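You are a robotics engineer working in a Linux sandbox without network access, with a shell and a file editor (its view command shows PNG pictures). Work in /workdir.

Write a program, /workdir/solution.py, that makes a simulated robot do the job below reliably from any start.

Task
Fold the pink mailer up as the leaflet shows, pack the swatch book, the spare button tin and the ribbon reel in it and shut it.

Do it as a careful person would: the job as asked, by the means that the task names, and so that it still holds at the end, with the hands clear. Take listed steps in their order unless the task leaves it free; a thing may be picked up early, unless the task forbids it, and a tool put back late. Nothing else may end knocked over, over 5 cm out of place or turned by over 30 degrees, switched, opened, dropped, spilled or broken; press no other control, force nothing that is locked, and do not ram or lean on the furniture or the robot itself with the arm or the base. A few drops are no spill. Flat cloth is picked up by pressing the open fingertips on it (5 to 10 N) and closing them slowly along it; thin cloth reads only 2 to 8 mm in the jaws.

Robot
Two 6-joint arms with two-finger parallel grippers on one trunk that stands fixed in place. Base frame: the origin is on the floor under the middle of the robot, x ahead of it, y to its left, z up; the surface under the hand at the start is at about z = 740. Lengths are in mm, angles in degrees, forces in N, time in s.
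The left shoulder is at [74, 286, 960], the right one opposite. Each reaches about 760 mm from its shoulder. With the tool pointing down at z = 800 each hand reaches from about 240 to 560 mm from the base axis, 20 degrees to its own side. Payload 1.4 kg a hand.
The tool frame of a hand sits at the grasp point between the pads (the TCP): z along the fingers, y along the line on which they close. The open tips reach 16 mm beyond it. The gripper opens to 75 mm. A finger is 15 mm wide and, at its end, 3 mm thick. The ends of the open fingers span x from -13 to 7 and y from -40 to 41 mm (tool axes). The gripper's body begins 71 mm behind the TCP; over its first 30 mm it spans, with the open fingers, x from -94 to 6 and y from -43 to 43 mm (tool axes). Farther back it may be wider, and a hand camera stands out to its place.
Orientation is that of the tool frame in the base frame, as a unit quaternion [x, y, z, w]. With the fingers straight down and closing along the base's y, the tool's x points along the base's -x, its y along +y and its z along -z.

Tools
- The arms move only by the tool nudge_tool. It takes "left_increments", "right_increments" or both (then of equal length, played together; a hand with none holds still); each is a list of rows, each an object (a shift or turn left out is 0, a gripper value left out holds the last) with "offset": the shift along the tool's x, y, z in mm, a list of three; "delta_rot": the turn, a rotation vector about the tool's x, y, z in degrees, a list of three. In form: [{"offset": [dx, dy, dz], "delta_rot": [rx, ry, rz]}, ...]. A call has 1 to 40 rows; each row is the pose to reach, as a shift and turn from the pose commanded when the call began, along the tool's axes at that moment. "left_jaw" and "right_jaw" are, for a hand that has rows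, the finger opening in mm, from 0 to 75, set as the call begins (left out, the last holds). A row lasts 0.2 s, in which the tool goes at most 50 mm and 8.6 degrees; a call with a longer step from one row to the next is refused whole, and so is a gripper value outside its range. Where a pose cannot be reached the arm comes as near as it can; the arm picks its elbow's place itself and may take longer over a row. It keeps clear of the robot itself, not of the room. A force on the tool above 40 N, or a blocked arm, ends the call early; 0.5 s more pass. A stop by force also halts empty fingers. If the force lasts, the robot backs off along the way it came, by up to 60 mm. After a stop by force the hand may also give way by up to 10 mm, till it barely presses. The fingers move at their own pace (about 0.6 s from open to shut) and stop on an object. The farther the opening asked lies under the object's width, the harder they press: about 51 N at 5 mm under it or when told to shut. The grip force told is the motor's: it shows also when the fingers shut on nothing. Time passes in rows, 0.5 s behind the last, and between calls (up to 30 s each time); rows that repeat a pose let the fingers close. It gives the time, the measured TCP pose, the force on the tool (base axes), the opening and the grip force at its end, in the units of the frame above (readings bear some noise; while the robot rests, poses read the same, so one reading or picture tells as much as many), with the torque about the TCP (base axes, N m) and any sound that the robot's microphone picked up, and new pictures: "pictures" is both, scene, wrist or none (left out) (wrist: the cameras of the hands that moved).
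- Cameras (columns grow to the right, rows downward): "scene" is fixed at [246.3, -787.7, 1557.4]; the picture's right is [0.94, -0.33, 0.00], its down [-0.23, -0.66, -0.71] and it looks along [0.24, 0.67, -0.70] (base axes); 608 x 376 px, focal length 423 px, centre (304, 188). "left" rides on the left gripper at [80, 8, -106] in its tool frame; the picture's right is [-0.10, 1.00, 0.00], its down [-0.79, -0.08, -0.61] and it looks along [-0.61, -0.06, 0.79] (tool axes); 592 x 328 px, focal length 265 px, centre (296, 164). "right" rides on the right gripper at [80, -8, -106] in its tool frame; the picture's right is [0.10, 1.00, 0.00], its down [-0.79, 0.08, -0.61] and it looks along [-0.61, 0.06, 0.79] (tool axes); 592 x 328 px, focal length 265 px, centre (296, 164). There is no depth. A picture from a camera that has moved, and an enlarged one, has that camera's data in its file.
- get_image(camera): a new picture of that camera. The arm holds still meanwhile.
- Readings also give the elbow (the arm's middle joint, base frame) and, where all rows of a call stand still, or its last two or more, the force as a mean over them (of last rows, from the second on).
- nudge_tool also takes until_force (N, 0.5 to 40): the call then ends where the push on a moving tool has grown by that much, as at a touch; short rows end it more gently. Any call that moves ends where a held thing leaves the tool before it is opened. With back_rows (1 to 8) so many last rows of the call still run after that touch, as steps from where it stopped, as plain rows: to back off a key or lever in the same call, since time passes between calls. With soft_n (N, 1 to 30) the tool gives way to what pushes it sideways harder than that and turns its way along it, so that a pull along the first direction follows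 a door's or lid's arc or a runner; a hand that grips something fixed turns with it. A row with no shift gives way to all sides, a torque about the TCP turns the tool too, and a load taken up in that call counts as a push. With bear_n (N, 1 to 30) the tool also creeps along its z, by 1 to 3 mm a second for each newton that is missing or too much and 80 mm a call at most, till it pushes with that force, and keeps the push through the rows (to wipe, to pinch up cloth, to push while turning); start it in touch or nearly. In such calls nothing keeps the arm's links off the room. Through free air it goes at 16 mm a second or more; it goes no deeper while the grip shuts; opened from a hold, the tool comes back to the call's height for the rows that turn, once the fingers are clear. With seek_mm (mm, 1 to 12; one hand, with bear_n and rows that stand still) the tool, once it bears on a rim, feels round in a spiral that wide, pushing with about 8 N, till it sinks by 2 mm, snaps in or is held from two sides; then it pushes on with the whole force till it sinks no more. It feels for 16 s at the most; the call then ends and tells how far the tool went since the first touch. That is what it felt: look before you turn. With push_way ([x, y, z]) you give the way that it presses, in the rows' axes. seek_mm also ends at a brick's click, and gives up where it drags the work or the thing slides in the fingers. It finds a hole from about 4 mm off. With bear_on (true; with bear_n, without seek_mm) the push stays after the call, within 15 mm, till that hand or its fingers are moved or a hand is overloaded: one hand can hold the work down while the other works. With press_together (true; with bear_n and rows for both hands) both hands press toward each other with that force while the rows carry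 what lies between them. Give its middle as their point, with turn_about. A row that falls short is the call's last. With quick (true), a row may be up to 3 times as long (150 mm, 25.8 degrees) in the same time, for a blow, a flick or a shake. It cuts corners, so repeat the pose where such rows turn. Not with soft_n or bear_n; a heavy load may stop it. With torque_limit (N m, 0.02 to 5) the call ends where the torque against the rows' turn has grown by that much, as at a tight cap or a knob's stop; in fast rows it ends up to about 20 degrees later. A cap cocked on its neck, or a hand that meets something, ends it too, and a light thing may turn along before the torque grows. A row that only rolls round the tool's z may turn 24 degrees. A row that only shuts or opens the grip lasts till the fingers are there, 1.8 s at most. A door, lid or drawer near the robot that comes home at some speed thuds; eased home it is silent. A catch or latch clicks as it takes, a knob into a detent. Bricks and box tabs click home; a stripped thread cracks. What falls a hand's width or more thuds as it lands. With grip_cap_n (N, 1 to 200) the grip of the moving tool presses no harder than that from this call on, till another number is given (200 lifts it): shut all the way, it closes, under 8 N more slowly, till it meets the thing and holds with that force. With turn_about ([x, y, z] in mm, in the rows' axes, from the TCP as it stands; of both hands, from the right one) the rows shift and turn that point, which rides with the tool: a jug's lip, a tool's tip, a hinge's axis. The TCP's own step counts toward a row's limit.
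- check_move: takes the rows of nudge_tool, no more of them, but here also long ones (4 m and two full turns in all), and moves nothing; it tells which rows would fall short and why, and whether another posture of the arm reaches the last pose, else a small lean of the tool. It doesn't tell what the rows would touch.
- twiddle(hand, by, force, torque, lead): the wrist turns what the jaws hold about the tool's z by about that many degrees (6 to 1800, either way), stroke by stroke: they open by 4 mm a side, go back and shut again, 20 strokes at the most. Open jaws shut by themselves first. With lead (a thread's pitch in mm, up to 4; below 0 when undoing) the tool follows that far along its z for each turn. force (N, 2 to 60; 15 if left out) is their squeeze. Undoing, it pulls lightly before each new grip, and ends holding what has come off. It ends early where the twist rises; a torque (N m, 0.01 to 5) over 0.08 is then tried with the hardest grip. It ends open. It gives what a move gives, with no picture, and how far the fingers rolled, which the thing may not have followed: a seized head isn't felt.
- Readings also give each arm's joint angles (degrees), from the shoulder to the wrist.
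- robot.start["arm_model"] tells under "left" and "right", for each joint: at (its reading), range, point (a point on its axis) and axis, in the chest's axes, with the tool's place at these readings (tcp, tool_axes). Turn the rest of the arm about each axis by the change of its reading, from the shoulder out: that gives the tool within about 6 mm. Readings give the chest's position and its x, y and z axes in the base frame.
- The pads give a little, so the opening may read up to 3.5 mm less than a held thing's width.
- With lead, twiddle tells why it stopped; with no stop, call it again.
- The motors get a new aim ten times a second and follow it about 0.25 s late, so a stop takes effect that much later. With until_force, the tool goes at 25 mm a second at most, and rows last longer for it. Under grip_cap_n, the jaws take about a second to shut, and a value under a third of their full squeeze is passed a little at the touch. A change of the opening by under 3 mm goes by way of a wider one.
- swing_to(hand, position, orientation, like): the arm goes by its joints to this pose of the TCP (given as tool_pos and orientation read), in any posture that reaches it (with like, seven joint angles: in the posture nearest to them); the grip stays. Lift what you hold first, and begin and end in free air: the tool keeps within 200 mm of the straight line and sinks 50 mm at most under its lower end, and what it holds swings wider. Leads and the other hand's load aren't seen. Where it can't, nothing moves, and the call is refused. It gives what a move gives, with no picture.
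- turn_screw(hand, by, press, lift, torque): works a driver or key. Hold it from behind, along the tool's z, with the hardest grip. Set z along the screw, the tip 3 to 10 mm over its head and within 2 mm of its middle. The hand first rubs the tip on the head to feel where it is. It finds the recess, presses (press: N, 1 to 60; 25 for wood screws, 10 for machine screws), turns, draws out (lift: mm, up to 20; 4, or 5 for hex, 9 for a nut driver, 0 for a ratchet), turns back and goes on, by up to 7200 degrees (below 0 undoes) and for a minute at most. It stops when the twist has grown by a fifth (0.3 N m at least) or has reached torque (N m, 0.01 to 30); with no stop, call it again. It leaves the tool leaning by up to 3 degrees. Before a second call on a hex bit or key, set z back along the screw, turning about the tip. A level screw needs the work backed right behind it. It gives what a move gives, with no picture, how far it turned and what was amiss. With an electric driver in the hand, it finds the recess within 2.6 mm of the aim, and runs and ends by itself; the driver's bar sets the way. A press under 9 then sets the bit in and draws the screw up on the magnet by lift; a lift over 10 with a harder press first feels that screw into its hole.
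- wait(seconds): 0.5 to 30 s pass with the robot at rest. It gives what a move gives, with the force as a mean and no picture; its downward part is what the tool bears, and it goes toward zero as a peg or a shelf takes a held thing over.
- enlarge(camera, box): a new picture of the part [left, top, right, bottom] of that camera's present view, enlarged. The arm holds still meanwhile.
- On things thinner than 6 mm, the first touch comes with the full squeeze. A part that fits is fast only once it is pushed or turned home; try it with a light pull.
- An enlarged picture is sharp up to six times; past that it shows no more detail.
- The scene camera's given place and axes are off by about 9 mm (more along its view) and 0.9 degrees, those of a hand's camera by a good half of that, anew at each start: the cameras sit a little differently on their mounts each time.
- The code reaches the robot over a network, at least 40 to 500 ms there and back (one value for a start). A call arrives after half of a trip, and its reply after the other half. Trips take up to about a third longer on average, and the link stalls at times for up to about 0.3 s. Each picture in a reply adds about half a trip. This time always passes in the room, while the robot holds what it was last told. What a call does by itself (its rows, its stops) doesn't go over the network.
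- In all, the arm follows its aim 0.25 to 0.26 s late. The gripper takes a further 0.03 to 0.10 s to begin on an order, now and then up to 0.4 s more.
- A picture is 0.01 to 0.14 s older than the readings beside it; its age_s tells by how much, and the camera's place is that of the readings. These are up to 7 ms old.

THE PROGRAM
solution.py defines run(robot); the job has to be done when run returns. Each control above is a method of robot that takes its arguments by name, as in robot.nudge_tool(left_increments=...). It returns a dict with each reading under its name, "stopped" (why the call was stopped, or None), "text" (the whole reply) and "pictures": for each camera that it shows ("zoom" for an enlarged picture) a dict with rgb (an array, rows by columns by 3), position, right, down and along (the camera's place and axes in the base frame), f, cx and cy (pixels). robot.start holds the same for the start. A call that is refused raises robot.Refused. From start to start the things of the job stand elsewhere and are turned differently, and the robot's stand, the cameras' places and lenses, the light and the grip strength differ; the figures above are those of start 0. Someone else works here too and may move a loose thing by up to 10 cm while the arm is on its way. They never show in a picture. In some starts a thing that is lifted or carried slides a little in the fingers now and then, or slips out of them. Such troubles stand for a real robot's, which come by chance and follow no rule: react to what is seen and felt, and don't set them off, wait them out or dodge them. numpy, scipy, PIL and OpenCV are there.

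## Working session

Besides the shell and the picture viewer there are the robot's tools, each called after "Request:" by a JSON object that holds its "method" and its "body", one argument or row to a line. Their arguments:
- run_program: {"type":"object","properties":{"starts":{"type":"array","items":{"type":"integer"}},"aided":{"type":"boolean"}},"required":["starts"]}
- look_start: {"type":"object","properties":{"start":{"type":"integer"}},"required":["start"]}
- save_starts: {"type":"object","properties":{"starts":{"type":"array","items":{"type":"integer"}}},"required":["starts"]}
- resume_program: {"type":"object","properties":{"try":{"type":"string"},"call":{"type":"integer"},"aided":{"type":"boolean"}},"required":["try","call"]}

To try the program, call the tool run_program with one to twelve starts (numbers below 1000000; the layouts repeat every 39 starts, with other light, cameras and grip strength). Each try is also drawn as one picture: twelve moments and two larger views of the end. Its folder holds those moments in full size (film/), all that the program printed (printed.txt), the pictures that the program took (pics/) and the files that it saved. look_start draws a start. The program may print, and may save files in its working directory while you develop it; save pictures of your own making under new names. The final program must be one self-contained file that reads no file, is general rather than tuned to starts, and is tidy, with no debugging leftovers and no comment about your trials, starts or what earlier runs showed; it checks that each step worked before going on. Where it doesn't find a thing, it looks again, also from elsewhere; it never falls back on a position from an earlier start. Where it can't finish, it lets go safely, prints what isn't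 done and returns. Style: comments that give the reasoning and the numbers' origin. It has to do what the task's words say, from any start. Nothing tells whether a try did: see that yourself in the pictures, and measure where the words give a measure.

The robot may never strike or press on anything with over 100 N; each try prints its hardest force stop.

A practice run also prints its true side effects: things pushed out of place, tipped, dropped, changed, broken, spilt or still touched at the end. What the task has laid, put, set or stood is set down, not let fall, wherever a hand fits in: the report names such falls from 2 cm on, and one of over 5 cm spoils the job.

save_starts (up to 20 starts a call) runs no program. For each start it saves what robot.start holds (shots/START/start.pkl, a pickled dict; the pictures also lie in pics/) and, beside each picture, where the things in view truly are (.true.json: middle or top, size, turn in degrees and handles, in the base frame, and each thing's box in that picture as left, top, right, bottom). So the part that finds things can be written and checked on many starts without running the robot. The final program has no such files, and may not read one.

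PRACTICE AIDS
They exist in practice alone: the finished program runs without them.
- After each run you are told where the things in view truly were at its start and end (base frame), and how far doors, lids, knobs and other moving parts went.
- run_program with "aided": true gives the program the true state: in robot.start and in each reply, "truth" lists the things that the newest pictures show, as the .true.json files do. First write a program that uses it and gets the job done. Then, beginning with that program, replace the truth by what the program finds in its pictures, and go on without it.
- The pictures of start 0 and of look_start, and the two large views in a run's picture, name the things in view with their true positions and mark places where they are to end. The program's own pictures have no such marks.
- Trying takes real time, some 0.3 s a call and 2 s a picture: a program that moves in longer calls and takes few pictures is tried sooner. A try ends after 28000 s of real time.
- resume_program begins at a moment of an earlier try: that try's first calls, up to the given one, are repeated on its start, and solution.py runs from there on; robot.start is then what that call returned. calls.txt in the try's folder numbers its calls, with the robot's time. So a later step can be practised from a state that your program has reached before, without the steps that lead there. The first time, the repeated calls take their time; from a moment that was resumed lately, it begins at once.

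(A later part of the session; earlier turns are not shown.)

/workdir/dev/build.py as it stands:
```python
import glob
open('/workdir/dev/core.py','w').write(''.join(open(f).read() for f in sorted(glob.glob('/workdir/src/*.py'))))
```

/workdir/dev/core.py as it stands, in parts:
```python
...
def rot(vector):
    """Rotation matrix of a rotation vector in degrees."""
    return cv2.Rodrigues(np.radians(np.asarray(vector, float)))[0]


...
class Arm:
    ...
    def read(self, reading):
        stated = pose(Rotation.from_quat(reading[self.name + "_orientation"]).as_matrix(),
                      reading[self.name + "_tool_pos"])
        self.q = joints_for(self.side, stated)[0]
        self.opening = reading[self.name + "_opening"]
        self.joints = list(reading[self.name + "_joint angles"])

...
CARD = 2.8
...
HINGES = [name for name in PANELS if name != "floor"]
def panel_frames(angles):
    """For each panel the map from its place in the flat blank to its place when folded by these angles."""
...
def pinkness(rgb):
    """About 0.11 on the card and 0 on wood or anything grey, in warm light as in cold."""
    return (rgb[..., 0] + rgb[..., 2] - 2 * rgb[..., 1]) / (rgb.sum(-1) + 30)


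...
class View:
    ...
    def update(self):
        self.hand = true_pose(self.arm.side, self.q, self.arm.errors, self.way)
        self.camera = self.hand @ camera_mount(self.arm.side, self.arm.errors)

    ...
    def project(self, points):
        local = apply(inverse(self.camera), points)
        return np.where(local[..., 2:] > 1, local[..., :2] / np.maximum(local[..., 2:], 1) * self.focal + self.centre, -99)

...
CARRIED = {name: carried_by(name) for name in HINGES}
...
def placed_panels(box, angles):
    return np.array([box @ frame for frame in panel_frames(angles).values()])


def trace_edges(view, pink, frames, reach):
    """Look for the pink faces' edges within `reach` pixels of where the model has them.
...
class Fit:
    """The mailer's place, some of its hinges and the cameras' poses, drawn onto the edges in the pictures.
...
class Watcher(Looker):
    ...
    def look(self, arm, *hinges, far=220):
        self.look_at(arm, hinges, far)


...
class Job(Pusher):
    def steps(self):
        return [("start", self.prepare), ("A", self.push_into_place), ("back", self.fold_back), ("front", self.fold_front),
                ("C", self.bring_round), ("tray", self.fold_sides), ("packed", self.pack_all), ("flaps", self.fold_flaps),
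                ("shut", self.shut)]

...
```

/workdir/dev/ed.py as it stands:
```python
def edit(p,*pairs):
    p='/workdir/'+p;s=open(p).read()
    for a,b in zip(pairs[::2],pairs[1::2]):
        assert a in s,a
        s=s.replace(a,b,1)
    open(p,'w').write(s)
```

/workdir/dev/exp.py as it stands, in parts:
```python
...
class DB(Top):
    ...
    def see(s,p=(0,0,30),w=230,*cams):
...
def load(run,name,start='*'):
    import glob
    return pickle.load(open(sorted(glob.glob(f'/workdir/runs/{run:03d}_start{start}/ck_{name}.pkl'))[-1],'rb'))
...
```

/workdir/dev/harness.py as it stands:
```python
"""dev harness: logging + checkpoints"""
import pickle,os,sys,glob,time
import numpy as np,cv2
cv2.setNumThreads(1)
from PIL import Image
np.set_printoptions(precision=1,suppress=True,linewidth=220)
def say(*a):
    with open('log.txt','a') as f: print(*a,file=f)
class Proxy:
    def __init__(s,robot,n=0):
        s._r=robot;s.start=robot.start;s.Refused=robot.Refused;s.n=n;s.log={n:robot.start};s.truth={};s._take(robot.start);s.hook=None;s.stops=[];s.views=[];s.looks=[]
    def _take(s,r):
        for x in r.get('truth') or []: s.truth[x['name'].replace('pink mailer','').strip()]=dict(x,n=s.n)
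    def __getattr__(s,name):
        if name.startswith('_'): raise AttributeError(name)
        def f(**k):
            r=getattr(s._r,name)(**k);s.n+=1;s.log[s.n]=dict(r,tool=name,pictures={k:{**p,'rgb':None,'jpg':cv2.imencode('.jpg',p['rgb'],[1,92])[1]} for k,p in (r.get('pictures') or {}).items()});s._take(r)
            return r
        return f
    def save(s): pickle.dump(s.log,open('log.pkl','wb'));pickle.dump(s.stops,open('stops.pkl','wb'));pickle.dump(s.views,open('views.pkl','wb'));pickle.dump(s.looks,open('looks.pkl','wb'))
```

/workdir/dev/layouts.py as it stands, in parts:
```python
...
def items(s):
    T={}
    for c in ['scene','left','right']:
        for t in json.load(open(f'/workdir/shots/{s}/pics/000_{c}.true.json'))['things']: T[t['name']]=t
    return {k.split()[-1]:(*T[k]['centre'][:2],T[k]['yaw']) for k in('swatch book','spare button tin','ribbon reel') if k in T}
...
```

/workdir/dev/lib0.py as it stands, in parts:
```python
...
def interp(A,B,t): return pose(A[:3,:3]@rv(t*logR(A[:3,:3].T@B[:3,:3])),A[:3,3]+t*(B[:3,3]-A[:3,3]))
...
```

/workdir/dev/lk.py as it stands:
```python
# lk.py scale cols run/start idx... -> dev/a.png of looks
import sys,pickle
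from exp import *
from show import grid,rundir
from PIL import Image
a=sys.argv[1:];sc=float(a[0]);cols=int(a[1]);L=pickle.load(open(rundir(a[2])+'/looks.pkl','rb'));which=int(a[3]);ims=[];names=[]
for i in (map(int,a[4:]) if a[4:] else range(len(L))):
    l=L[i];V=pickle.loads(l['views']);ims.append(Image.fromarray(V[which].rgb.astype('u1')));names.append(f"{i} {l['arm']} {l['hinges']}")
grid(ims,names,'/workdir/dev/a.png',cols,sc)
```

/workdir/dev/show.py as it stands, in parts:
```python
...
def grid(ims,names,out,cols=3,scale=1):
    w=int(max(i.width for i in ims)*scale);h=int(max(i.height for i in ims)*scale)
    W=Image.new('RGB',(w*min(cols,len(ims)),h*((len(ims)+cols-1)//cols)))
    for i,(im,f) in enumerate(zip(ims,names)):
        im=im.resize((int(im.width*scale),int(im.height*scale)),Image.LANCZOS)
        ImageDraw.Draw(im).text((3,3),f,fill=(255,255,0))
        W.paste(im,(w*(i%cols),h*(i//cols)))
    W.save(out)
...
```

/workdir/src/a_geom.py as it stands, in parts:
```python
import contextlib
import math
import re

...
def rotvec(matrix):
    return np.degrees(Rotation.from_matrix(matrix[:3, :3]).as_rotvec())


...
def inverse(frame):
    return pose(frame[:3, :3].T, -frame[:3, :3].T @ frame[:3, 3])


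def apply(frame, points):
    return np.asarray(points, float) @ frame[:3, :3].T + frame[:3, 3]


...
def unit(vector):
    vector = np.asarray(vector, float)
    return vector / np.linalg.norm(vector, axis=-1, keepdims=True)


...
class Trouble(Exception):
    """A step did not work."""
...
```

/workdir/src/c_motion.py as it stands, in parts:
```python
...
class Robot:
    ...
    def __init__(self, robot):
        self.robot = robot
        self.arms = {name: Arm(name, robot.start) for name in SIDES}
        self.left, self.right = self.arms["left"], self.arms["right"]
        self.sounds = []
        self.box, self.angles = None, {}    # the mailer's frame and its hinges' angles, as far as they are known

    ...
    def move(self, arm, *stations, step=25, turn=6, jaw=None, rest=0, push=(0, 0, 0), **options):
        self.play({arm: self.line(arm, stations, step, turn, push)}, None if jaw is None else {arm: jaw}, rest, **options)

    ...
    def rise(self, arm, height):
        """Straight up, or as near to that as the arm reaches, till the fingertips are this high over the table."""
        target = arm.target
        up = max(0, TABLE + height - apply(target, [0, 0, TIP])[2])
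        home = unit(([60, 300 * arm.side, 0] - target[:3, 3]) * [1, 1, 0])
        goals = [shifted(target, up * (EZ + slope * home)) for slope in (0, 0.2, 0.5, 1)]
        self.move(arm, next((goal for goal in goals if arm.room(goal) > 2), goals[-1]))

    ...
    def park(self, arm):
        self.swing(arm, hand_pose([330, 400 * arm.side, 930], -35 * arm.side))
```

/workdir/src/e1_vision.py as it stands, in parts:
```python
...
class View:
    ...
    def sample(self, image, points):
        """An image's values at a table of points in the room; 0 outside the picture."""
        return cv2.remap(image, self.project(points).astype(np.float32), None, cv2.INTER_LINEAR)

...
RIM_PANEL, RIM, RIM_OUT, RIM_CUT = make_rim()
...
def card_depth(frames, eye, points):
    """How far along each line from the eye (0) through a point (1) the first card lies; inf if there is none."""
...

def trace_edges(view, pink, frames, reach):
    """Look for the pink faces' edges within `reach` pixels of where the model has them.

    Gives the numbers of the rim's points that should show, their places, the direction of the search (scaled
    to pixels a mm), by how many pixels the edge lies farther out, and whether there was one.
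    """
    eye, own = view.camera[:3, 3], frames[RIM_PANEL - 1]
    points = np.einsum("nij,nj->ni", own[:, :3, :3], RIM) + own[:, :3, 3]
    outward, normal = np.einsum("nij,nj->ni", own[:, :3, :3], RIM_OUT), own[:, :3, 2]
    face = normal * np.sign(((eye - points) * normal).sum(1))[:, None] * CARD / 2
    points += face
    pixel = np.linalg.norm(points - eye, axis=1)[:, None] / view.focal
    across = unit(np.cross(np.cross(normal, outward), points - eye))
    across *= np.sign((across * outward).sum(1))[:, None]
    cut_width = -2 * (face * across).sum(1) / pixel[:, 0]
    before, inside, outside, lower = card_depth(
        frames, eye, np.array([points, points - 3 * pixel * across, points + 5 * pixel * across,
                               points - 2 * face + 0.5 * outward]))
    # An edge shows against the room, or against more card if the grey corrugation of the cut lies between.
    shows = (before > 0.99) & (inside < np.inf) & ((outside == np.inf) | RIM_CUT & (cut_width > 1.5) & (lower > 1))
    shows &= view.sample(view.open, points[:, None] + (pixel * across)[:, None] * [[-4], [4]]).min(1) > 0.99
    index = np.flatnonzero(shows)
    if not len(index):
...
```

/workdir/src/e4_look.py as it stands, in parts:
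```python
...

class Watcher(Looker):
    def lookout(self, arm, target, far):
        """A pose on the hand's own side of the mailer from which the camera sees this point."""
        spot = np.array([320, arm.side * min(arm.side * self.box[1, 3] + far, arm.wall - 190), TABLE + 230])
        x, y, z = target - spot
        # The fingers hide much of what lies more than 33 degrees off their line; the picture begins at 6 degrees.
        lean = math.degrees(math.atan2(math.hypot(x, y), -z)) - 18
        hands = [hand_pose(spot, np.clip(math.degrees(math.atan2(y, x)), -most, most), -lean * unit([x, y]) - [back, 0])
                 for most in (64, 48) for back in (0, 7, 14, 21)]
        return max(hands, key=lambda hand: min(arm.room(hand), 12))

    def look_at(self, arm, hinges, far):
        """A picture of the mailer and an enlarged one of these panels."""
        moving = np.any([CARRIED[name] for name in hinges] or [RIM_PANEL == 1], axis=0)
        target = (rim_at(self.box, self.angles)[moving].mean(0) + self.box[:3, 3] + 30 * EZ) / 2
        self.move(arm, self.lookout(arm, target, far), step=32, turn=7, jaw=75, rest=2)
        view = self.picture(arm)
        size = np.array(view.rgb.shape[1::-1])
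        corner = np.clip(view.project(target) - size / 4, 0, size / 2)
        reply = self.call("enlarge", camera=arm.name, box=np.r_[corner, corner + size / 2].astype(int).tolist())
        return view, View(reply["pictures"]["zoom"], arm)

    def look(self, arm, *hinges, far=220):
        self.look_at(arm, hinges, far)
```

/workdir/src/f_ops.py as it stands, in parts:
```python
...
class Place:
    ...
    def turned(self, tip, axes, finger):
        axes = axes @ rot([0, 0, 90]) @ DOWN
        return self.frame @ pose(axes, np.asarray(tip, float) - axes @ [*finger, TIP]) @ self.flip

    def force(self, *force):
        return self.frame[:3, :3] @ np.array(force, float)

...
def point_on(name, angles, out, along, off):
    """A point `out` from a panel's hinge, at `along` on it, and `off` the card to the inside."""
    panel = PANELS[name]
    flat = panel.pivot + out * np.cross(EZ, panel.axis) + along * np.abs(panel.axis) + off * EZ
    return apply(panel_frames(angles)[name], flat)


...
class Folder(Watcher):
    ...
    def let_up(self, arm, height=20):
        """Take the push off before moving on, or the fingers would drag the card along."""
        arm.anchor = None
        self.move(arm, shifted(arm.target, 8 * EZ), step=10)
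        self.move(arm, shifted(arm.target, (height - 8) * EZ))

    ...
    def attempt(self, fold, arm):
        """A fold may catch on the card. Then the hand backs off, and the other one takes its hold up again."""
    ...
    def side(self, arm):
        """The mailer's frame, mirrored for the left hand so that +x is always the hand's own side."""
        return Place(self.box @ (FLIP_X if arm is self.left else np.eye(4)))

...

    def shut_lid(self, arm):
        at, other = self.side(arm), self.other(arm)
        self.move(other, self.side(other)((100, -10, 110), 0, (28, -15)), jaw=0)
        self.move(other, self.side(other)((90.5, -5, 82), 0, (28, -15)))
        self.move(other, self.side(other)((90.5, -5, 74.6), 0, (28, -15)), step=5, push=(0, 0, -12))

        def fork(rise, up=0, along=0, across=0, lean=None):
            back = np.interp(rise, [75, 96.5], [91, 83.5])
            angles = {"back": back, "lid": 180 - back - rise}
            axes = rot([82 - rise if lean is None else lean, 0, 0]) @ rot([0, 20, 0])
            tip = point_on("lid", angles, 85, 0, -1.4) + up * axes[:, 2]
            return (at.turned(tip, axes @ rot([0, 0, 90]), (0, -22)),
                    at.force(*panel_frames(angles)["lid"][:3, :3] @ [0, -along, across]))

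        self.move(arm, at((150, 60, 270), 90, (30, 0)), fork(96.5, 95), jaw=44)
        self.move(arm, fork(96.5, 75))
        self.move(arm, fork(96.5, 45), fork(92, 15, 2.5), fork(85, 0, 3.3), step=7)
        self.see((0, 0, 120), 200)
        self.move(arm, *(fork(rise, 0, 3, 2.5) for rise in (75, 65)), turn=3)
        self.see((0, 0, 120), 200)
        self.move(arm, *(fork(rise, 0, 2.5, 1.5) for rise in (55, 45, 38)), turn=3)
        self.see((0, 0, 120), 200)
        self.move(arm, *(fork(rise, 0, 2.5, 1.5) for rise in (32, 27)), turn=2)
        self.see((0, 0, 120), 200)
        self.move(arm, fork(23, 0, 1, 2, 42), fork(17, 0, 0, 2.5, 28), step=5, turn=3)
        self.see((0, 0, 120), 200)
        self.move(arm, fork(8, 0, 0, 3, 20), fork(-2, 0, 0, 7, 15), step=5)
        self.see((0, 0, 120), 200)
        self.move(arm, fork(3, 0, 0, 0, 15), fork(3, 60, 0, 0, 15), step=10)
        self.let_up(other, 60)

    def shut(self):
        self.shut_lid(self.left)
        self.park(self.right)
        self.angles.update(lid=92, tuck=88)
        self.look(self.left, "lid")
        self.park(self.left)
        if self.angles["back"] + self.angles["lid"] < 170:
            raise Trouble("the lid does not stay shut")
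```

View /workdir/runs/071_start16/film.png

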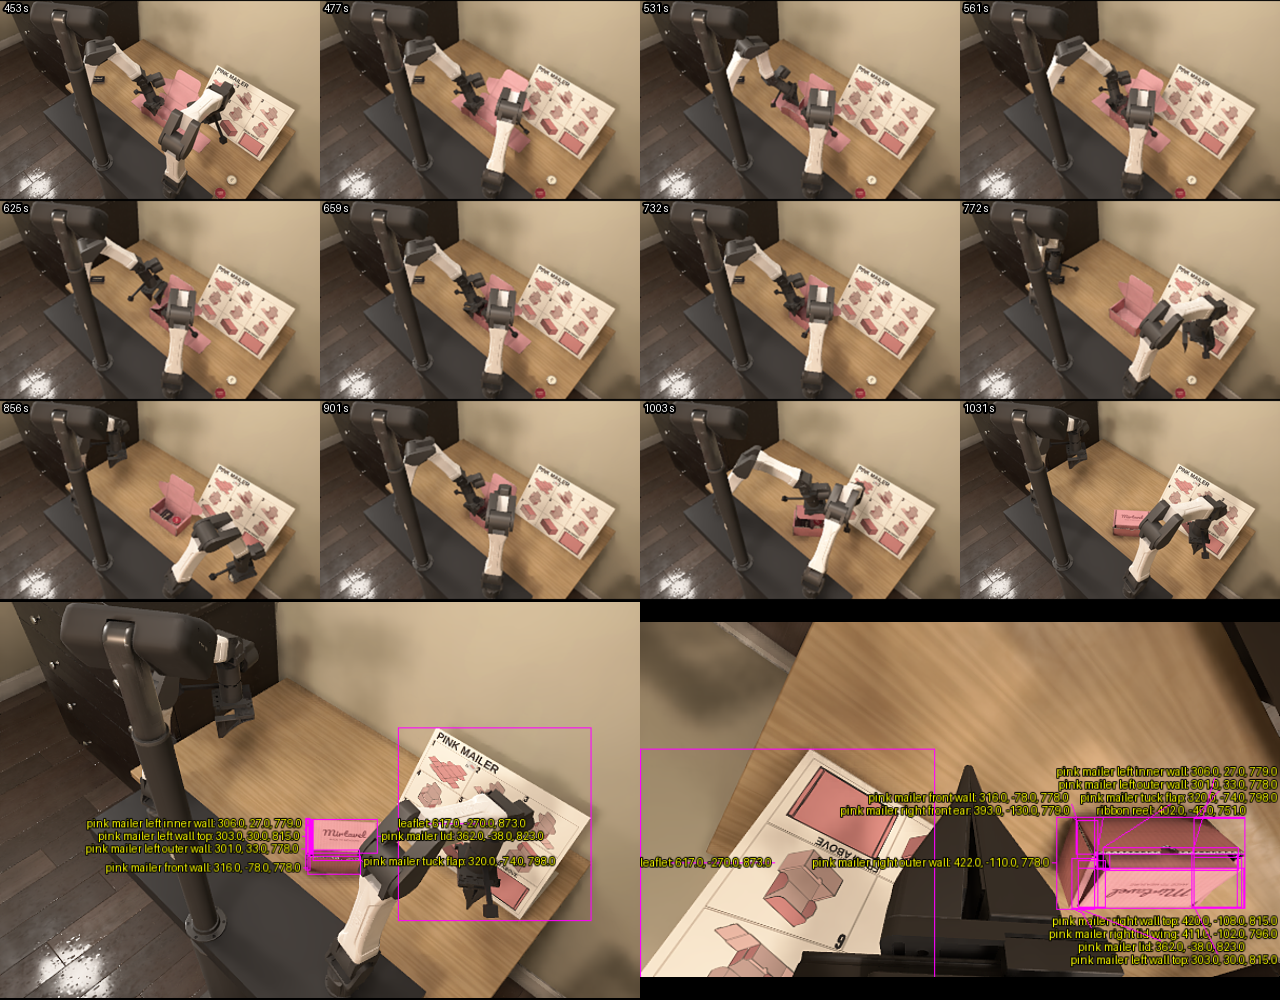

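```bash
cd /workdir && awk '/CKPT flaps/{p=1} p' runs/067_start13/log.txt | cut -c1-140; python3 - <<'E'
import pickle,sys
sys.path.insert(0,'dev')
L=pickle.load(open('runs/067_start13/log.pkl','rb'))
T={}
for k in sorted(L):
    for x in L[k].get('truth') or []:
        if 'now' in x: T[x['name'][12:]]=x['now']
print(T)
print([x for x in L[max(L)]['truth']][:4])
E
grep CKPT runs/071_start16/log.txt
```

```text
CKPT flaps 525
[526] r 100,-12,110 off -0,-2,-0 F 0.2,0.0,0.2 o0 
[527] r 91,-5,84 off 1,-0,2 F -0.0,0.2,-0.3 o0 
[528] r 93,-8,75 off 3,-1,1 F -0.3,0.7,-11.7 o0 
[529] l -33,76,249 off -1,-1,0 F 0.4,-0.1,0.1 o44 
[530] l -27,76,229 off -1,4,-2 F 0.4,-0.3,-0.5 o44 
[531] l -11,34,158 off -11,2,-1 F 1.8,0.2,-4.7 o44 
   SEE 532: box 358 -42 741 -50.0 0 lid=14 tuck=116
[533] l -11,-2,139 off -11,-2,-5 F 1.0,-0.4,-3.2 o45 
   SEE 534: box 358 -42 741 -50.0 0 lid=27 tuck=118
[535] l -9,-24,107 off -9,3,-4 F 1.5,0.9,-1.9 o44 
   SEE 536: box 358 -42 741 -50.0 0 lid=53 tuck=119
[537] l -8,-28,91 off -8,5,-4 F 2.2,0.7,-1.2 o44 
   SEE 538: box 358 -42 741 -50.0 0 lid=64
[539] l -8,-42,87 off -8,3,-2 F 0.5,-1.3,-2.6 o44 
   SEE 540: box 358 -42 741 -50.0 0 front=87 lid=73 tuck=102
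[541] l -7,-47,65 off -6,4,-0 F 1.1,-0.3,-10.5 o44 
   SEE 542: box 358 -42 741 -50.0 0 lid=91 tuck=88
[543] l -20,-62,125 off 0,4,-3 F -0.4,-0.7,1.0 o44 
[544] r 91,-9,79 off 1,-2,-3 F 0.1,-0.1,0.2 o0 
[545] r 90,-8,132 off -0,-1,-2 F 0.3,-0.2,0.3 o0 
[546] r 259,-250,189 off 0,0,0 F 0.1,0.2,0.3 o0 
[547] l -246,159,218 off 0,1,-0 F 0.0,-0.2,0.3 o44 
   SEE 550: box 358 -42 741 -50.0 0 back=91
   LOOK left [356.  -41.3 -50.2] prior off [ 0.1 -0. ] 0.1 {'lid': 91}
[551] l -354,261,189 off 1,-2,1 F -0.1,0.1,-0.9 o44 
CKPT shut 551
{'right front ear': 89.8, 'right outer wall': 89.7, 'right wall top': 80.9, 'left front ear': 89.5, 'right inner wall': 98.5, 'front wall': 87.4, 'left outer wall': 89.7, 'left wall top': 80.3, 'right back ear': 89.5, 'left inner wall': 99.1, 'back wall': 91.0, 'right lid wing': 93.4, 'left back ear': 89.5, 'left lid wing': 93.4, 'lid': 91.3, 'tuck flap': 88.3}
[{'name': 'pink mailer', 'centre': [358.0, -42.0, 741.0], 'size': [186.0, 113.0, 3.0], 'yaw': -50.0, 'tilt': 0, 'foot_top_z': [740.0, 743.0]}, {'name': 'swatch book', 'centre': [335.0, -18.0, 751.0], 'size': [85.0, 52.0, 16.0], 'yaw': -138.0, 'tilt': 0, 'foot_top_z': [743.0, 759.0]}, {'name': 'spare button tin', 'centre': [362.0, -78.0, 751.0], 'size': [46.0, 46.0, 16.0], 'yaw': -53.0, 'tilt': 0, 'foot_top_z': [743.0, 759.0]}, {'name': 'ribbon reel', 'centre': [398.0, -49.0, 751.0], 'size': [48.0, 48.0, 16.0], 'yaw': -59.0, 'tilt': 0, 'foot_top_z': [743.0, 759.0]}]
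CKPT swap1 248
CKPT drawnL 289
CKPT swap2 329
CKPT drawnR 342
CKPT tray 382
CKPT packed 440
CKPT wings 487
CKPT flaps 506
```

```bash
cd /workdir && python3 - <<'E'
import sys,re; sys.path.insert(0,'dev')
from ed import edit
s=open('src/f_ops.py').read()
a=s.index("    def shut_lid(self, arm):")
s=s[:a]+'''    def shut_lid(self, arm):
        at, other = self.side(arm), self.other(arm)
        self.move(other, self.side(other)((100, -10, 110), 0, (28, -15)), jaw=0)
        self.move(other, self.side(other)((90.5, -5, 82), 0, (28, -15)))
        self.move(other, self.side(other)((90.5, -5, 74.6), 0, (28, -15)), step=5, push=(0, 0, -12))

        def fork(rise, up=0, along=0, across=0, lean=None):
            back = np.interp(rise, [75, 96.5], [91, 83.5])
            angles = {"back": back, "lid": 180 - back - rise}
            axes = rot([82 - rise if lean is None else lean, 0, 0]) @ rot([0, 20, 0])
            tip = point_on("lid", angles, 85, 0, -1.4) + up * axes[:, 2]
            return (at.turned(tip, axes @ rot([0, 0, 90]), (0, -22)),
                    at.force(*panel_frames(angles)["lid"][:3, :3] @ [0, -along, across]))

        first = min(self.lid_rise(), 96.5)
        self.move(arm, at((150, 60, 270), 90, (30, 0)), fork(first, 95), jaw=44)
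        self.move(arm, fork(first, 75))
        self.move(arm, fork(first, 45), fork(first - 4.5, 15, 2.5), fork(first - 11.5, 0, 3.3), step=7)
        self.see((0, 0, 120), 200)
        self.move(arm, *(fork(rise, 0, 3, 2.5) for rise in (75, 65) if rise < first - 11.5),
                  *(fork(rise, 0, 2.5, 1.5) for rise in (55, 45, 38) if rise < first - 11.5), turn=3)
        self.see((0, 0, 120), 200)
        self.move(arm, *(fork(rise, 0, 2.5, 1.5) for rise in (32, 27)), turn=2)
        self.move(arm, fork(23, 0, 1, 2, 42), fork(17, 0, 0, 2.5, 28), fork(8, 0, 0, 3, 20), step=5, turn=3)
        self.see((0, 0, 120), 200)
        self.move(arm, fork(11, 0, 0, 0, 20), fork(11, 50, 0, 0, 20), step=10)
        self.let_up(other, 60)

    def press_lid(self, arm):
        at = self.side(arm)
        self.move(arm, at((20, -30, 135), 90, (20, -10)), jaw=0)
        self.see((0, 0, 120), 200)
        self.move(arm, at((5, -35, 95), 90, (20, -10)), step=10)
        self.move(arm, at((5, -35, 73), 90, (20, -10)), step=5, push=(0, 0, -12), rest=1)
        self.see((0, 0, 120), 200)
        self.let_up(arm, 70)

    def lid_rise(self):
        return 180 - self.angles["back"] - self.angles.get("lid", 0)

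    def shut(self):
        left, right = self.left, self.right
        for _ in range(5):
            if self.lid_rise() > 30:
                self.attempt(self.shut_lid, left)
                self.angles.update(back=91, lid=80, tuck=96)
                self.rise(right, 130)
                self.park(right)
            else:
                self.attempt(self.press_lid, left)
                self.angles.update(back=91, lid=91, tuck=88)
            self.look(left, "lid")
            if self.lid_rise() < 2:
                self.park(left)
                return
        raise Trouble("the lid does not stay shut")
'''
open('src/f_ops.py','w').write(s)
E
python3 dev/build.py; cd dev; python3 lk.py 0.55 4 71/16 0 0 1 2 3 4 5 6 7 8 9 10 11 12 13 14 15 16 17 18 2>&1 | tail -1; ls -la ../runs/0{67,68,70,71}*/looks.pkl | awk '{print $5,$9}'
```

```text
5 ../runs/067_start11/looks.pkl
38920584 ../runs/067_start13/looks.pkl
5 ../runs/067_start16/looks.pkl
5 ../runs/067_start18/looks.pkl
5 ../runs/067_start2/looks.pkl
5 ../runs/067_start22/looks.pkl
18680799 ../runs/067_start25/looks.pkl
23351328 ../runs/067_start3/looks.pkl
5 ../runs/067_start7/looks.pkl
5 ../runs/067_start9/looks.pkl
14010480 ../runs/068_start11/looks.pkl
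14010439 ../runs/068_start16/looks.pkl
14010439 ../runs/068_start18/looks.pkl
14010465 ../runs/068_start2/looks.pkl
14010499 ../runs/068_start22/looks.pkl
14010515 ../runs/068_start25/looks.pkl
14010469 ../runs/068_start26/looks.pkl
14010503 ../runs/068_start3/looks.pkl
5 ../runs/068_start32/looks.pkl
14010495 ../runs/068_start36/looks.pkl
14010454 ../runs/068_start7/looks.pkl
14010495 ../runs/068_start9/looks.pkl
10897359 ../runs/070_start16/looks.pkl
31135605 ../runs/071_start16/looks.pkl
```

View /workdir/dev/a.png

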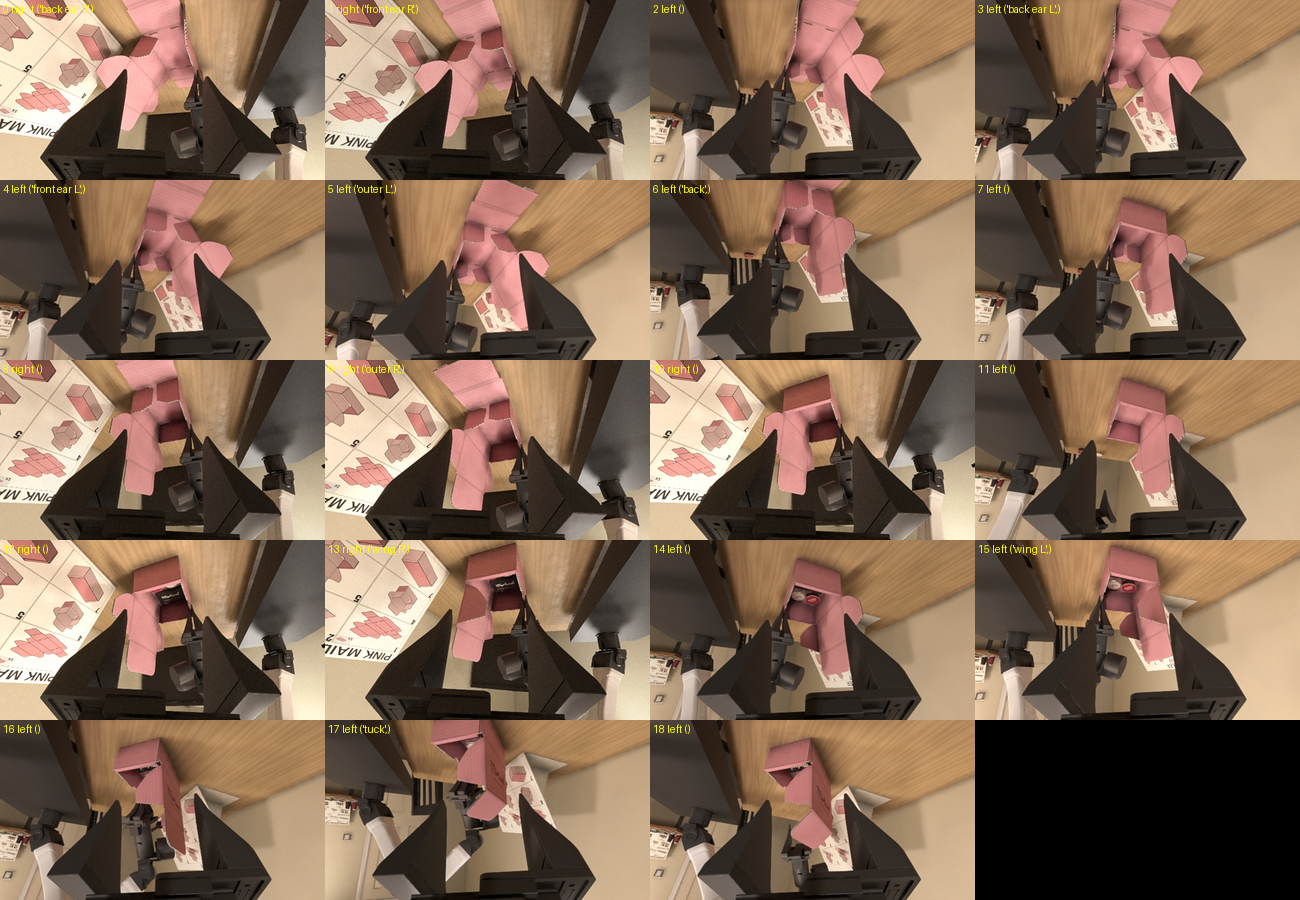

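```bash
cd /workdir && cat > dev/lt.py <<'E'
"""offline test of look(): lt.py [filter] ; prints errors"""
import sys,pickle,glob,time
from exp import *
def looks(pat='*'):
    for f in sorted(glob.glob(f'/workdir/runs/{pat}/looks.pkl')):
        for i,l in enumerate(pickle.load(open(f,'rb'))):
            l['id']=f.split('/')[-2].replace('_start','/')+f':{i}';yield l
def overlay(view,box,angles,reach=4,sc=1):
    fr=placed_panels(box,angles);idx,pts,ac,off,found=trace_edges(view,pinkness(view.rgb),fr,reach)
    im=cv2.resize(view.rgb.astype('u1'),None,fx=sc,fy=sc,interpolation=cv2.INTER_CUBIC)
    for p,o,f in zip(view.project(pts),off,found):
        cv2.circle(im,tuple(np.round((p+.5)*sc*4).astype(int)),5,(0,255,0) if f and abs(o)<1.5 else (255,255,0) if f else (0,0,255),-1,cv2.LINE_AA,2)
    return im
def true_angles(l): return {k:v[0] for k,v in l['angles'].items()}
E
cd dev && cat > t3.py <<'E'
from lt import *
from show import grid
from PIL import Image
ims=[];names=[]
want=sys.argv[1:]
for w in want:
    r,i=w.split(':');l=list(looks(r.replace('/','_start')))[int(i)];V=pickle.loads(l['views']);A=true_angles(l)
    F=Fit(V,l['box'],A,{'box':(3,1),'camera':(.2,1),**{k:2 for k in HINGES}},(8,4,3,3))
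    for v,c in zip(V,F.cameras): v.camera=c
    for v in V: ims.append(Image.fromarray(overlay(v,F.box,F.angles)));names.append(l['id']+str(l['hinges']))
    print(l['id'],F.met.sum(),round(F.share,2),apply(inverse(l['box']),F.box[:3,3]),{k:round(F.angles[k]-A.get(k,0)) for k in HINGES if abs(F.angles[k]-A.get(k,0))>1.5})
grid(ims,names,'/workdir/dev/a.png',2,1.15)
E
python3 t3.py 071/16:1 071/16:5 071/16:13 071/16:19
```

```text
071/16:1 660 0.82 [ 0.8 -1.3  0. ] {'front ear R': 2}
071/16:5 533 0.82 [-0.3 -0.5  0. ] {}
071/16:13 650 0.67 [ 0.5 -1.7  0. ] {'front ear R': -3, 'outer R': -2, 'outer L': -2, 'top L': -2}
071/16:19 633 0.66 [-2.5  0.9  0. ] {'back ear L': -4, 'front ear L': -5, 'outer L': 2}
```

View /workdir/dev/a.png

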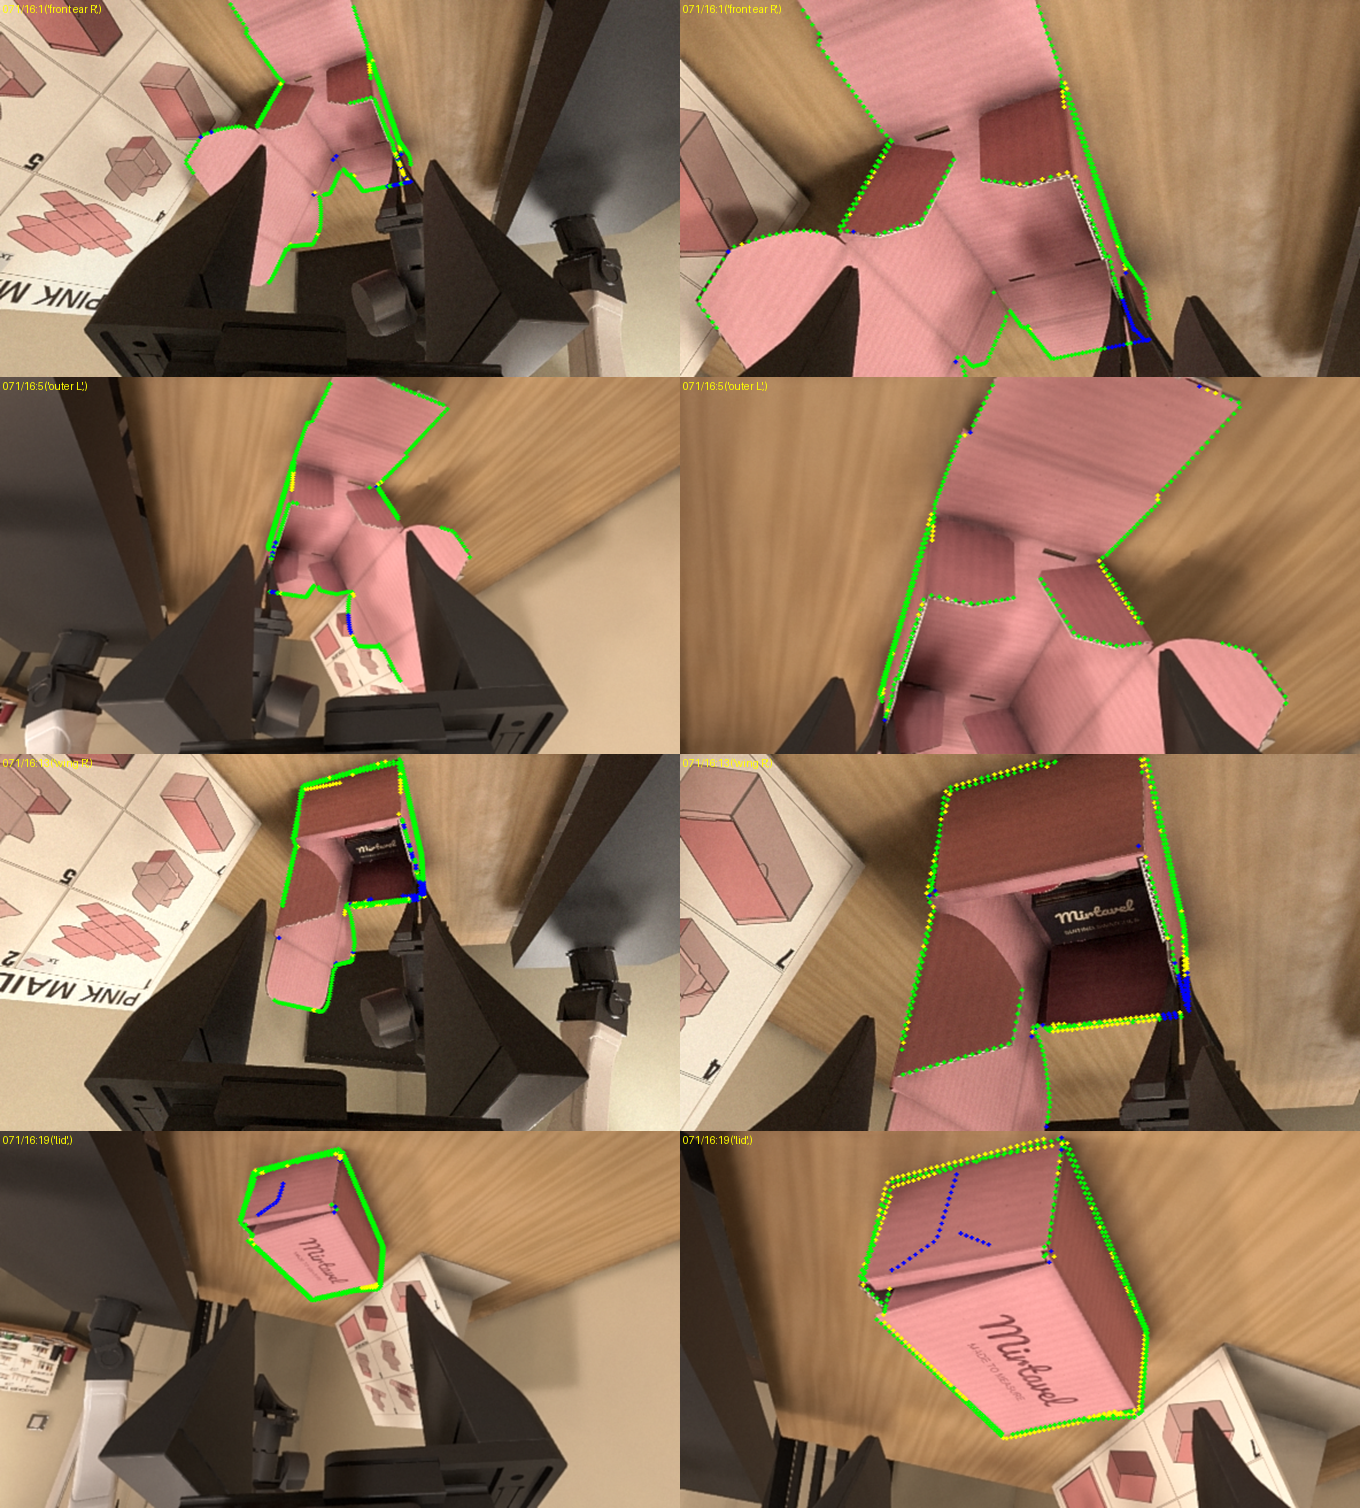

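```bash
cd /workdir && python3 - <<'E'
import sys,re; sys.path.insert(0,'dev')
from ed import edit
edit('src/e4_look.py','''    def look(self, arm, *hinges, far=220):
        self.look_at(arm, hinges, far)
''','''    def slack(self, name):
        """By how many degrees a hinge may have strayed since it was last seen."""
        if name[-1] in self.locked and "wing" not in name:
            return 0.2
        return 8 if name in self.angles or "ear" in name else 2

    def read_mailer(self, views, hinges, boxes):
        """The best fit from these places. The back wall, which carries much, and these hinges are tried in steps."""
        loose = {"box": (8, 2.5), "camera": (0.15, 0.7), **{name: self.slack(name) for name in HINGES}}

        def best(guesses):
            return max((Fit(views, box, angles, loose, (16, 10, 6, 4, 3)) for box, angles in guesses),
                       key=lambda fit: fit.met.sum() - 0.6 * (~fit.met).sum())

        back = self.angles.get("back", 0)
        fit = best((box, {**self.angles, "back": back + turn}) for box in boxes
                   for turn in ((0,) if self.locked or "back" in hinges else (0, -20, -10, 10)))
        for name in hinges:
            fit = best((box, {**self.angles, "back": fit.angles["back"], name: angle})
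                       for box in [fit.box if fit.share > 0.55 else self.box] for angle in range(0, 101, 10))
        return fit

    def look(self, arm, *hinges, far=220):
        fit = self.read_mailer(self.look_at(arm, hinges, far), hinges, [self.box])
''')
edit('src/c_motion.py','''        self.box, self.angles = None, {} ''','''        self.locked = set()                 # the ends (R, L) whose walls are locked
        self.box, self.angles = None, {} ''')
E
python3 dev/build.py; cd dev; cat > t3.py <<'E'
from lt import *
import multiprocessing as mp
def one(l):
    B=Top.__new__(Top);B.box,B.angles=l['prior'][0],dict(l['prior'][1]);A=true_angles(l)
    B.locked={e for e in 'RL' if B.angles.get('top '+e,0)>70}
    for e in B.locked: B.angles.update({'back ear '+e:90,'front ear '+e:90})
    if B.locked and B.angles['back']<83: B.angles['back']=84
    V=pickle.loads(l['views']);t=time.process_time();h=l['hinges']
    F=B.read_mailer(V,h,[B.box]);e=apply(inverse(l['box']),F.box[:3,3])[:2];y=rotvec(inverse(l['box'])@F.box)[2]
    bad={k:(round(F.angles[k]),round(A.get(k,0))) for k in HINGES if abs(F.angles[k]-A.get(k,0))>5 and F.doubt[k]<2.5 and k not in h}
    return (l['id'],l['arm'][0],h,e,y,F.met.sum(),F.share,[(F.angles[k],A[k],F.doubt[k],CARRIED[k][F.index][F.met].sum(),CARRIED[k][F.index].sum()) for k in h],bad,time.process_time()-t,apply(inverse(l['box']),B.box[:3,3])[:2],F.angles['back']-A.get('back',0))
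if __name__=='__main__':
    R=[]
    with mp.Pool(2) as p:
        for pat in sys.argv[1:]: R+=p.map(one,list(looks(pat)),1)
    pickle.dump(R,open('lt.pkl','wb'))
    for r in R:
        if len(sys.argv)<3 or np.hypot(*r[3])>2.5 or abs(r[4])>1 or r[6]<.6 or any(abs(a[0]-a[1])>4 for a in r[7]) or abs(r[11])>3:
            print(r[0],r[1],*r[2],'e',r[3],f'{r[4]:.1f} met {r[5]} {r[6]:.2f}',*[f'{a[0]:.0f}/{a[1]:.0f} ±{a[2]:.1f} {a[3]}/{a[4]}' for a in r[7]],r[8] or '',f'b{r[11]:.0f} pr',r[10])
    E=np.array([[*r[3],r[4]] for r in R]);print(len(R),'rms',np.sqrt((E**2).mean(0)),'mean',E.mean(0),'t',np.mean([r[9] for r in R]))
E
timeout 550 python3 t3.py '071*'
```

```text
071/16:0 r back ear R e [ 1.6 -2.3] 0.4 met 614 0.79 48/92 ±0.5 36/50 {'front ear R': (-2, -11)} b0 pr [-0.  -0.1]
071/16:1 r front ear R e [ 1.7 -1.8] 0.2 met 693 0.81 -1/90 ±0.6 37/86  b-0 pr [ 0.5 -0.6]
071/16:2 l e [-1.6 -1.9] 0.1 met 540 0.73  b-1 pr [-0.3 -0.1]
071/16:3 l back ear L e [-1.1 -0.5] -0.1 met 611 0.75 94/92 ±0.6 38/56 {'front ear L': (-3, -11)} b0 pr [-0.1  0.2]
071/16:4 l front ear L e [-1.  -1.2] 0.5 met 636 0.77 94/91 ±1.4 11/31  b-0 pr [-0.2 -0.5]
071/16:5 l outer L e [-0.3 -0.6] 0.5 met 546 0.83 20/19 ±0.6 138/154  b-1 pr [-4.7  1.9]
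071/16:6 l back e [0.8 0.8] 0.2 met 582 0.73 83/84 ±0.4 261/314  b-1 pr [ 0. -0.]
071/16:7 l e [-1.1 -0.6] 0.3 met 605 0.66  b0 pr [ 0.  -0.5]
071/16:8 r e [ 1.7 -1.5] 0.6 met 592 0.68  b-0 pr [-0.1  0.5]
071/16:9 r outer R e [ 1.  -1.1] 0.2 met 520 0.75 21/47 ±0.6 130/141  b-1 pr [1.5 2.9]
071/16:10 r e [ 3.  -1.8] 0.3 met 584 0.61  b1 pr [-0.5 -0.5]
071/16:11 l e [-1.2  0. ] 0.2 met 709 0.74  b1 pr [-1.3 -0.4]
071/16:12 r e [ 2.6 -3.1] 0.5 met 584 0.61  b1 pr [-1.5 -0.1]
071/16:13 r wing R e [ 1.4 -2. ] 0.5 met 638 0.65 36/93 ±0.3 45/56  b-1 pr [-0.2  0.3]
071/16:14 l e [-1.7 -0.6] 0.2 met 574 0.61  b-0 pr [-0.4  0.2]
071/16:15 l wing L e [-0.6 -0.3] 0.3 met 634 0.67 93/94 ±0.9 36/49  b-1 pr [-0.2 -0.2]
071/16:16 l e [-0.1  0.3] 0.2 met 580 0.69  b1 pr [3.4 4.8]
071/16:17 l tuck e [-0.5  0.9] 0.5 met 416 0.71 46/48 ±0.6 86/109  b1 pr [-0.5  0.2]
071/16:18 l e [-0.3  1. ] 0.2 met 555 0.69  b1 pr [0. 0.]
071/16:19 l lid e [-0.6  0.8] 0.4 met 638 0.73 80/80 ±0.3 205/299 {'wing L': (59, 94)} b-0 pr [0.4 0.6]
20 rms [1.4 1.4 0.4] mean [ 0.2 -0.8  0.3] t 0.6361737187500001
```

```bash
cd /workdir && python3 - <<'E'
import sys,re; sys.path.insert(0,'dev')
from ed import edit
s=open('src/e4_look.py').read()
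a=s.index("    def read_mailer(");b=s.index("    def look(self")
s=s[:a]+'''    def read_mailer(self, views, hinges, box):
        """Fit the mailer's place, try the back wall and these hinges at all angles, and fit again."""
        loose = {"box": (8, 2.5), "camera": (0.15, 0.7), **{name: self.slack(name) for name in HINGES}}
        angles = dict(self.angles)
        for reaches in ((16, 10, 6, 4), (8, 5, 3)):
            fit = Fit(views, box, angles, loose, reaches)
            box = fit.box
            for name in ["back"] * ("back" not in hinges and not self.locked) + list(hinges):
                angles[name] = scan_hinge(views[0], fit, angles, name, views)
        return Fit(views, box, angles, {**loose, **{name: 2 for name in hinges}}, (4, 3, 3))

'''+s[b:]
s=s.replace('''class Watcher(Looker):''','''def scan_hinge(view, fit, angles, hinge, views):
    """The angle at which most of the outline of what the hinge carries falls on a step in light or colour."""
    turns, scores, index = np.arange(-20, 112, 1.5), 0, np.flatnonzero(CARRIED[hinge] & RIM_CUT)
    for view, camera in zip(views, fit.cameras):
        view = copy.copy(view)
        view.camera, eye, rgb = camera, camera[:3, 3], cv2.GaussianBlur(view.rgb, (0, 0), 0.8)
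        shades = np.dstack([np.log(rgb[..., 1] + 10) / 0.15, pinkness(rgb) / 0.05, rgb[..., 0] * view.open])
        score = []
        for turn in turns:
            frames = placed_panels(fit.box, {**angles, hinge: turn})
            points, across, pixel, _ = rim_seen(view, frames, index)
            line = view.sample(shades, points[:, None] + (pixel * across)[:, None] * np.arange(-4, 4.1)[:, None])
            shows = (card_depth(frames, eye, points) > 0.99) & (line[:, :2, 2].min(1) > 70)
            step = np.abs(line[:, 5:-1, :2] - line[:, 2:-4, :2]).max((1, 2))
            score.append((shows * (np.minimum(step, 1) * (line[:, 0, 1] > 0.8) - 0.55)).sum())
        scores = scores + np.array(score)
    scan_hinge.scores = turns, scores
    return turns[scores.argmax()]


class Watcher(Looker):''').replace("hinges, [self.box])","hinges, self.box)")
open('src/e4_look.py','w').write(s)
edit('src/e1_vision.py','''def trace_edges(view, pink, frames, reach):''','''def rim_seen(view, frames, index=slice(None)):
    """Points of the rim on the faces that look to the camera: place, outward direction as seen, mm a pixel, and the
    step from the card's middle to that face."""
    eye, own = view.camera[:3, 3], frames[RIM_PANEL[index] - 1]
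    points = np.einsum("nij,nj->ni", own[:, :3, :3], RIM[index]) + own[:, :3, 3]
    outward, normal = np.einsum("nij,nj->ni", own[:, :3, :3], RIM_OUT[index]), own[:, :3, 2]
    face = normal * np.sign(((eye - points) * normal).sum(1))[:, None] * CARD / 2
    points += face
    across = unit(np.cross(np.cross(normal, outward), points - eye))
    across *= np.sign((across * outward).sum(1))[:, None]
    return points, across, np.linalg.norm(points - eye, axis=1)[:, None] / view.focal, (face, outward)


def trace_edges(view, pink, frames, reach):''','''    eye, own = view.camera[:3, 3], frames[RIM_PANEL - 1]
    points = np.einsum("nij,nj->ni", own[:, :3, :3], RIM) + own[:, :3, 3]
    outward, normal = np.einsum("nij,nj->ni", own[:, :3, :3], RIM_OUT), own[:, :3, 2]
    face = normal * np.sign(((eye - points) * normal).sum(1))[:, None] * CARD / 2
    points += face
    pixel = np.linalg.norm(points - eye, axis=1)[:, None] / view.focal
    across = unit(np.cross(np.cross(normal, outward), points - eye))
    across *= np.sign((across * outward).sum(1))[:, None]
    cut_width''','''    eye = view.camera[:3, 3]
    points, across, pixel, (face, outward) = rim_seen(view, frames)
    cut_width''')
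edit('src/a_geom.py','import contextlib\n','import contextlib\nimport copy\n')
edit('dev/t3.py',"[B.box])","B.box)","CARRIED[k][F.index].sum()) for","CARRIED[k][F.index].sum(),margin()) for","{a[3]}/{a[4]}'","{a[3]}/{a[4]} {a[5]}'",
"def one(l):","def margin():\n    t,s=scan_hinge.scores;k=s.argmax();o=np.where(abs(t-t[k])>12,s,-99);return f'[{s[k]:.0f} vs {o.max():.0f}@{t[o.argmax()]:.0f}]'\ndef one(l):")
E
python3 dev/build.py; cd dev; timeout 550 python3 t3.py '071*'
```

```text
071/16:0 r back ear R e [ 0.5 -2.4] 0.4 met 621 0.78 94/92 ±0.6 42/55 [32 vs 13@106] {'front ear R': (-1, -11)} b-0 pr [-0.  -0.1]
071/16:1 r front ear R e [ 1.  -1.7] 0.1 met 665 0.83 93/90 ±1.1 19/33 [33 vs 16@104]  b-1 pr [ 0.5 -0.6]
071/16:2 l e [-2.1 -1.6] -0.0 met 546 0.71 {'front ear L': (-4, -11)} b-0 pr [-0.3 -0.1]
071/16:3 l back ear L e [-1.3 -0.7] -0.0 met 608 0.73 94/92 ±0.6 35/56 [33 vs 11@46] {'front ear L': (-2, -11)} b0 pr [-0.1  0.2]
071/16:4 l front ear L e [-0.8 -1.1] 0.5 met 631 0.77 92/91 ±1.1 8/31 [30 vs 11@103]  b-0 pr [-0.2 -0.5]
071/16:5 l outer L e [-0.3 -0.6] 0.5 met 533 0.82 21/19 ±0.5 137/153 [71 vs 19@110]  b-1 pr [-4.7  1.9]
071/16:6 l back e [0.7 0.8] 0.2 met 581 0.73 83/84 ±0.4 258/314 [148 vs -39@72]  b-0 pr [ 0. -0.]
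071/16:7 l e [-1.  -0.5] 0.3 met 597 0.66  b0 pr [ 0.  -0.5]
071/16:8 r e [ 1.7 -1.6] 0.6 met 581 0.66  b-0 pr [-0.1  0.5]
071/16:9 r outer R e [ 1.  -1.1] 0.2 met 516 0.75 21/47 ±0.5 130/141 [66 vs 29@85]  b-1 pr [1.5 2.9]
071/16:10 r e [ 3.  -1.8] 0.3 met 580 0.60  b0 pr [-0.5 -0.5]
071/16:11 l e [-1.   0.2] 0.1 met 683 0.71  b1 pr [-1.3 -0.4]
071/16:12 r e [ 2.7 -3.1] 0.5 met 590 0.61  b1 pr [-1.5 -0.1]
071/16:13 r wing R e [ 1.2 -2.1] 0.5 met 642 0.65 92/93 ±0.8 48/61 [33 vs 25@32]  b-0 pr [-0.2  0.3]
071/16:14 l e [-1.6 -0.6] 0.2 met 581 0.62  b-0 pr [-0.4  0.2]
071/16:15 l wing L e [-0.4 -0.3] 0.3 met 622 0.66 36/94 ±0.3 32/42 [27 vs 19@94]  b-1 pr [-0.2 -0.2]
071/16:16 l e [-0.2  0.3] 0.2 met 575 0.68  b1 pr [3.4 4.8]
071/16:17 l tuck e [-0.6  1. ] 0.5 met 409 0.70 47/48 ±0.6 80/110 [53 vs -14@37]  b1 pr [-0.5  0.2]
071/16:18 l e [-0.4  1. ] 0.2 met 553 0.68  b1 pr [0. 0.]
071/16:19 l lid e [-1.5  1.2] 0.1 met 626 0.72 81/80 ±0.3 190/277 [5 vs -1@110]  b-1 pr [0.4 0.6]
20 rms [1.4 1.4 0.3] mean [ 0.  -0.7  0.3] t 0.4395073283000001
```

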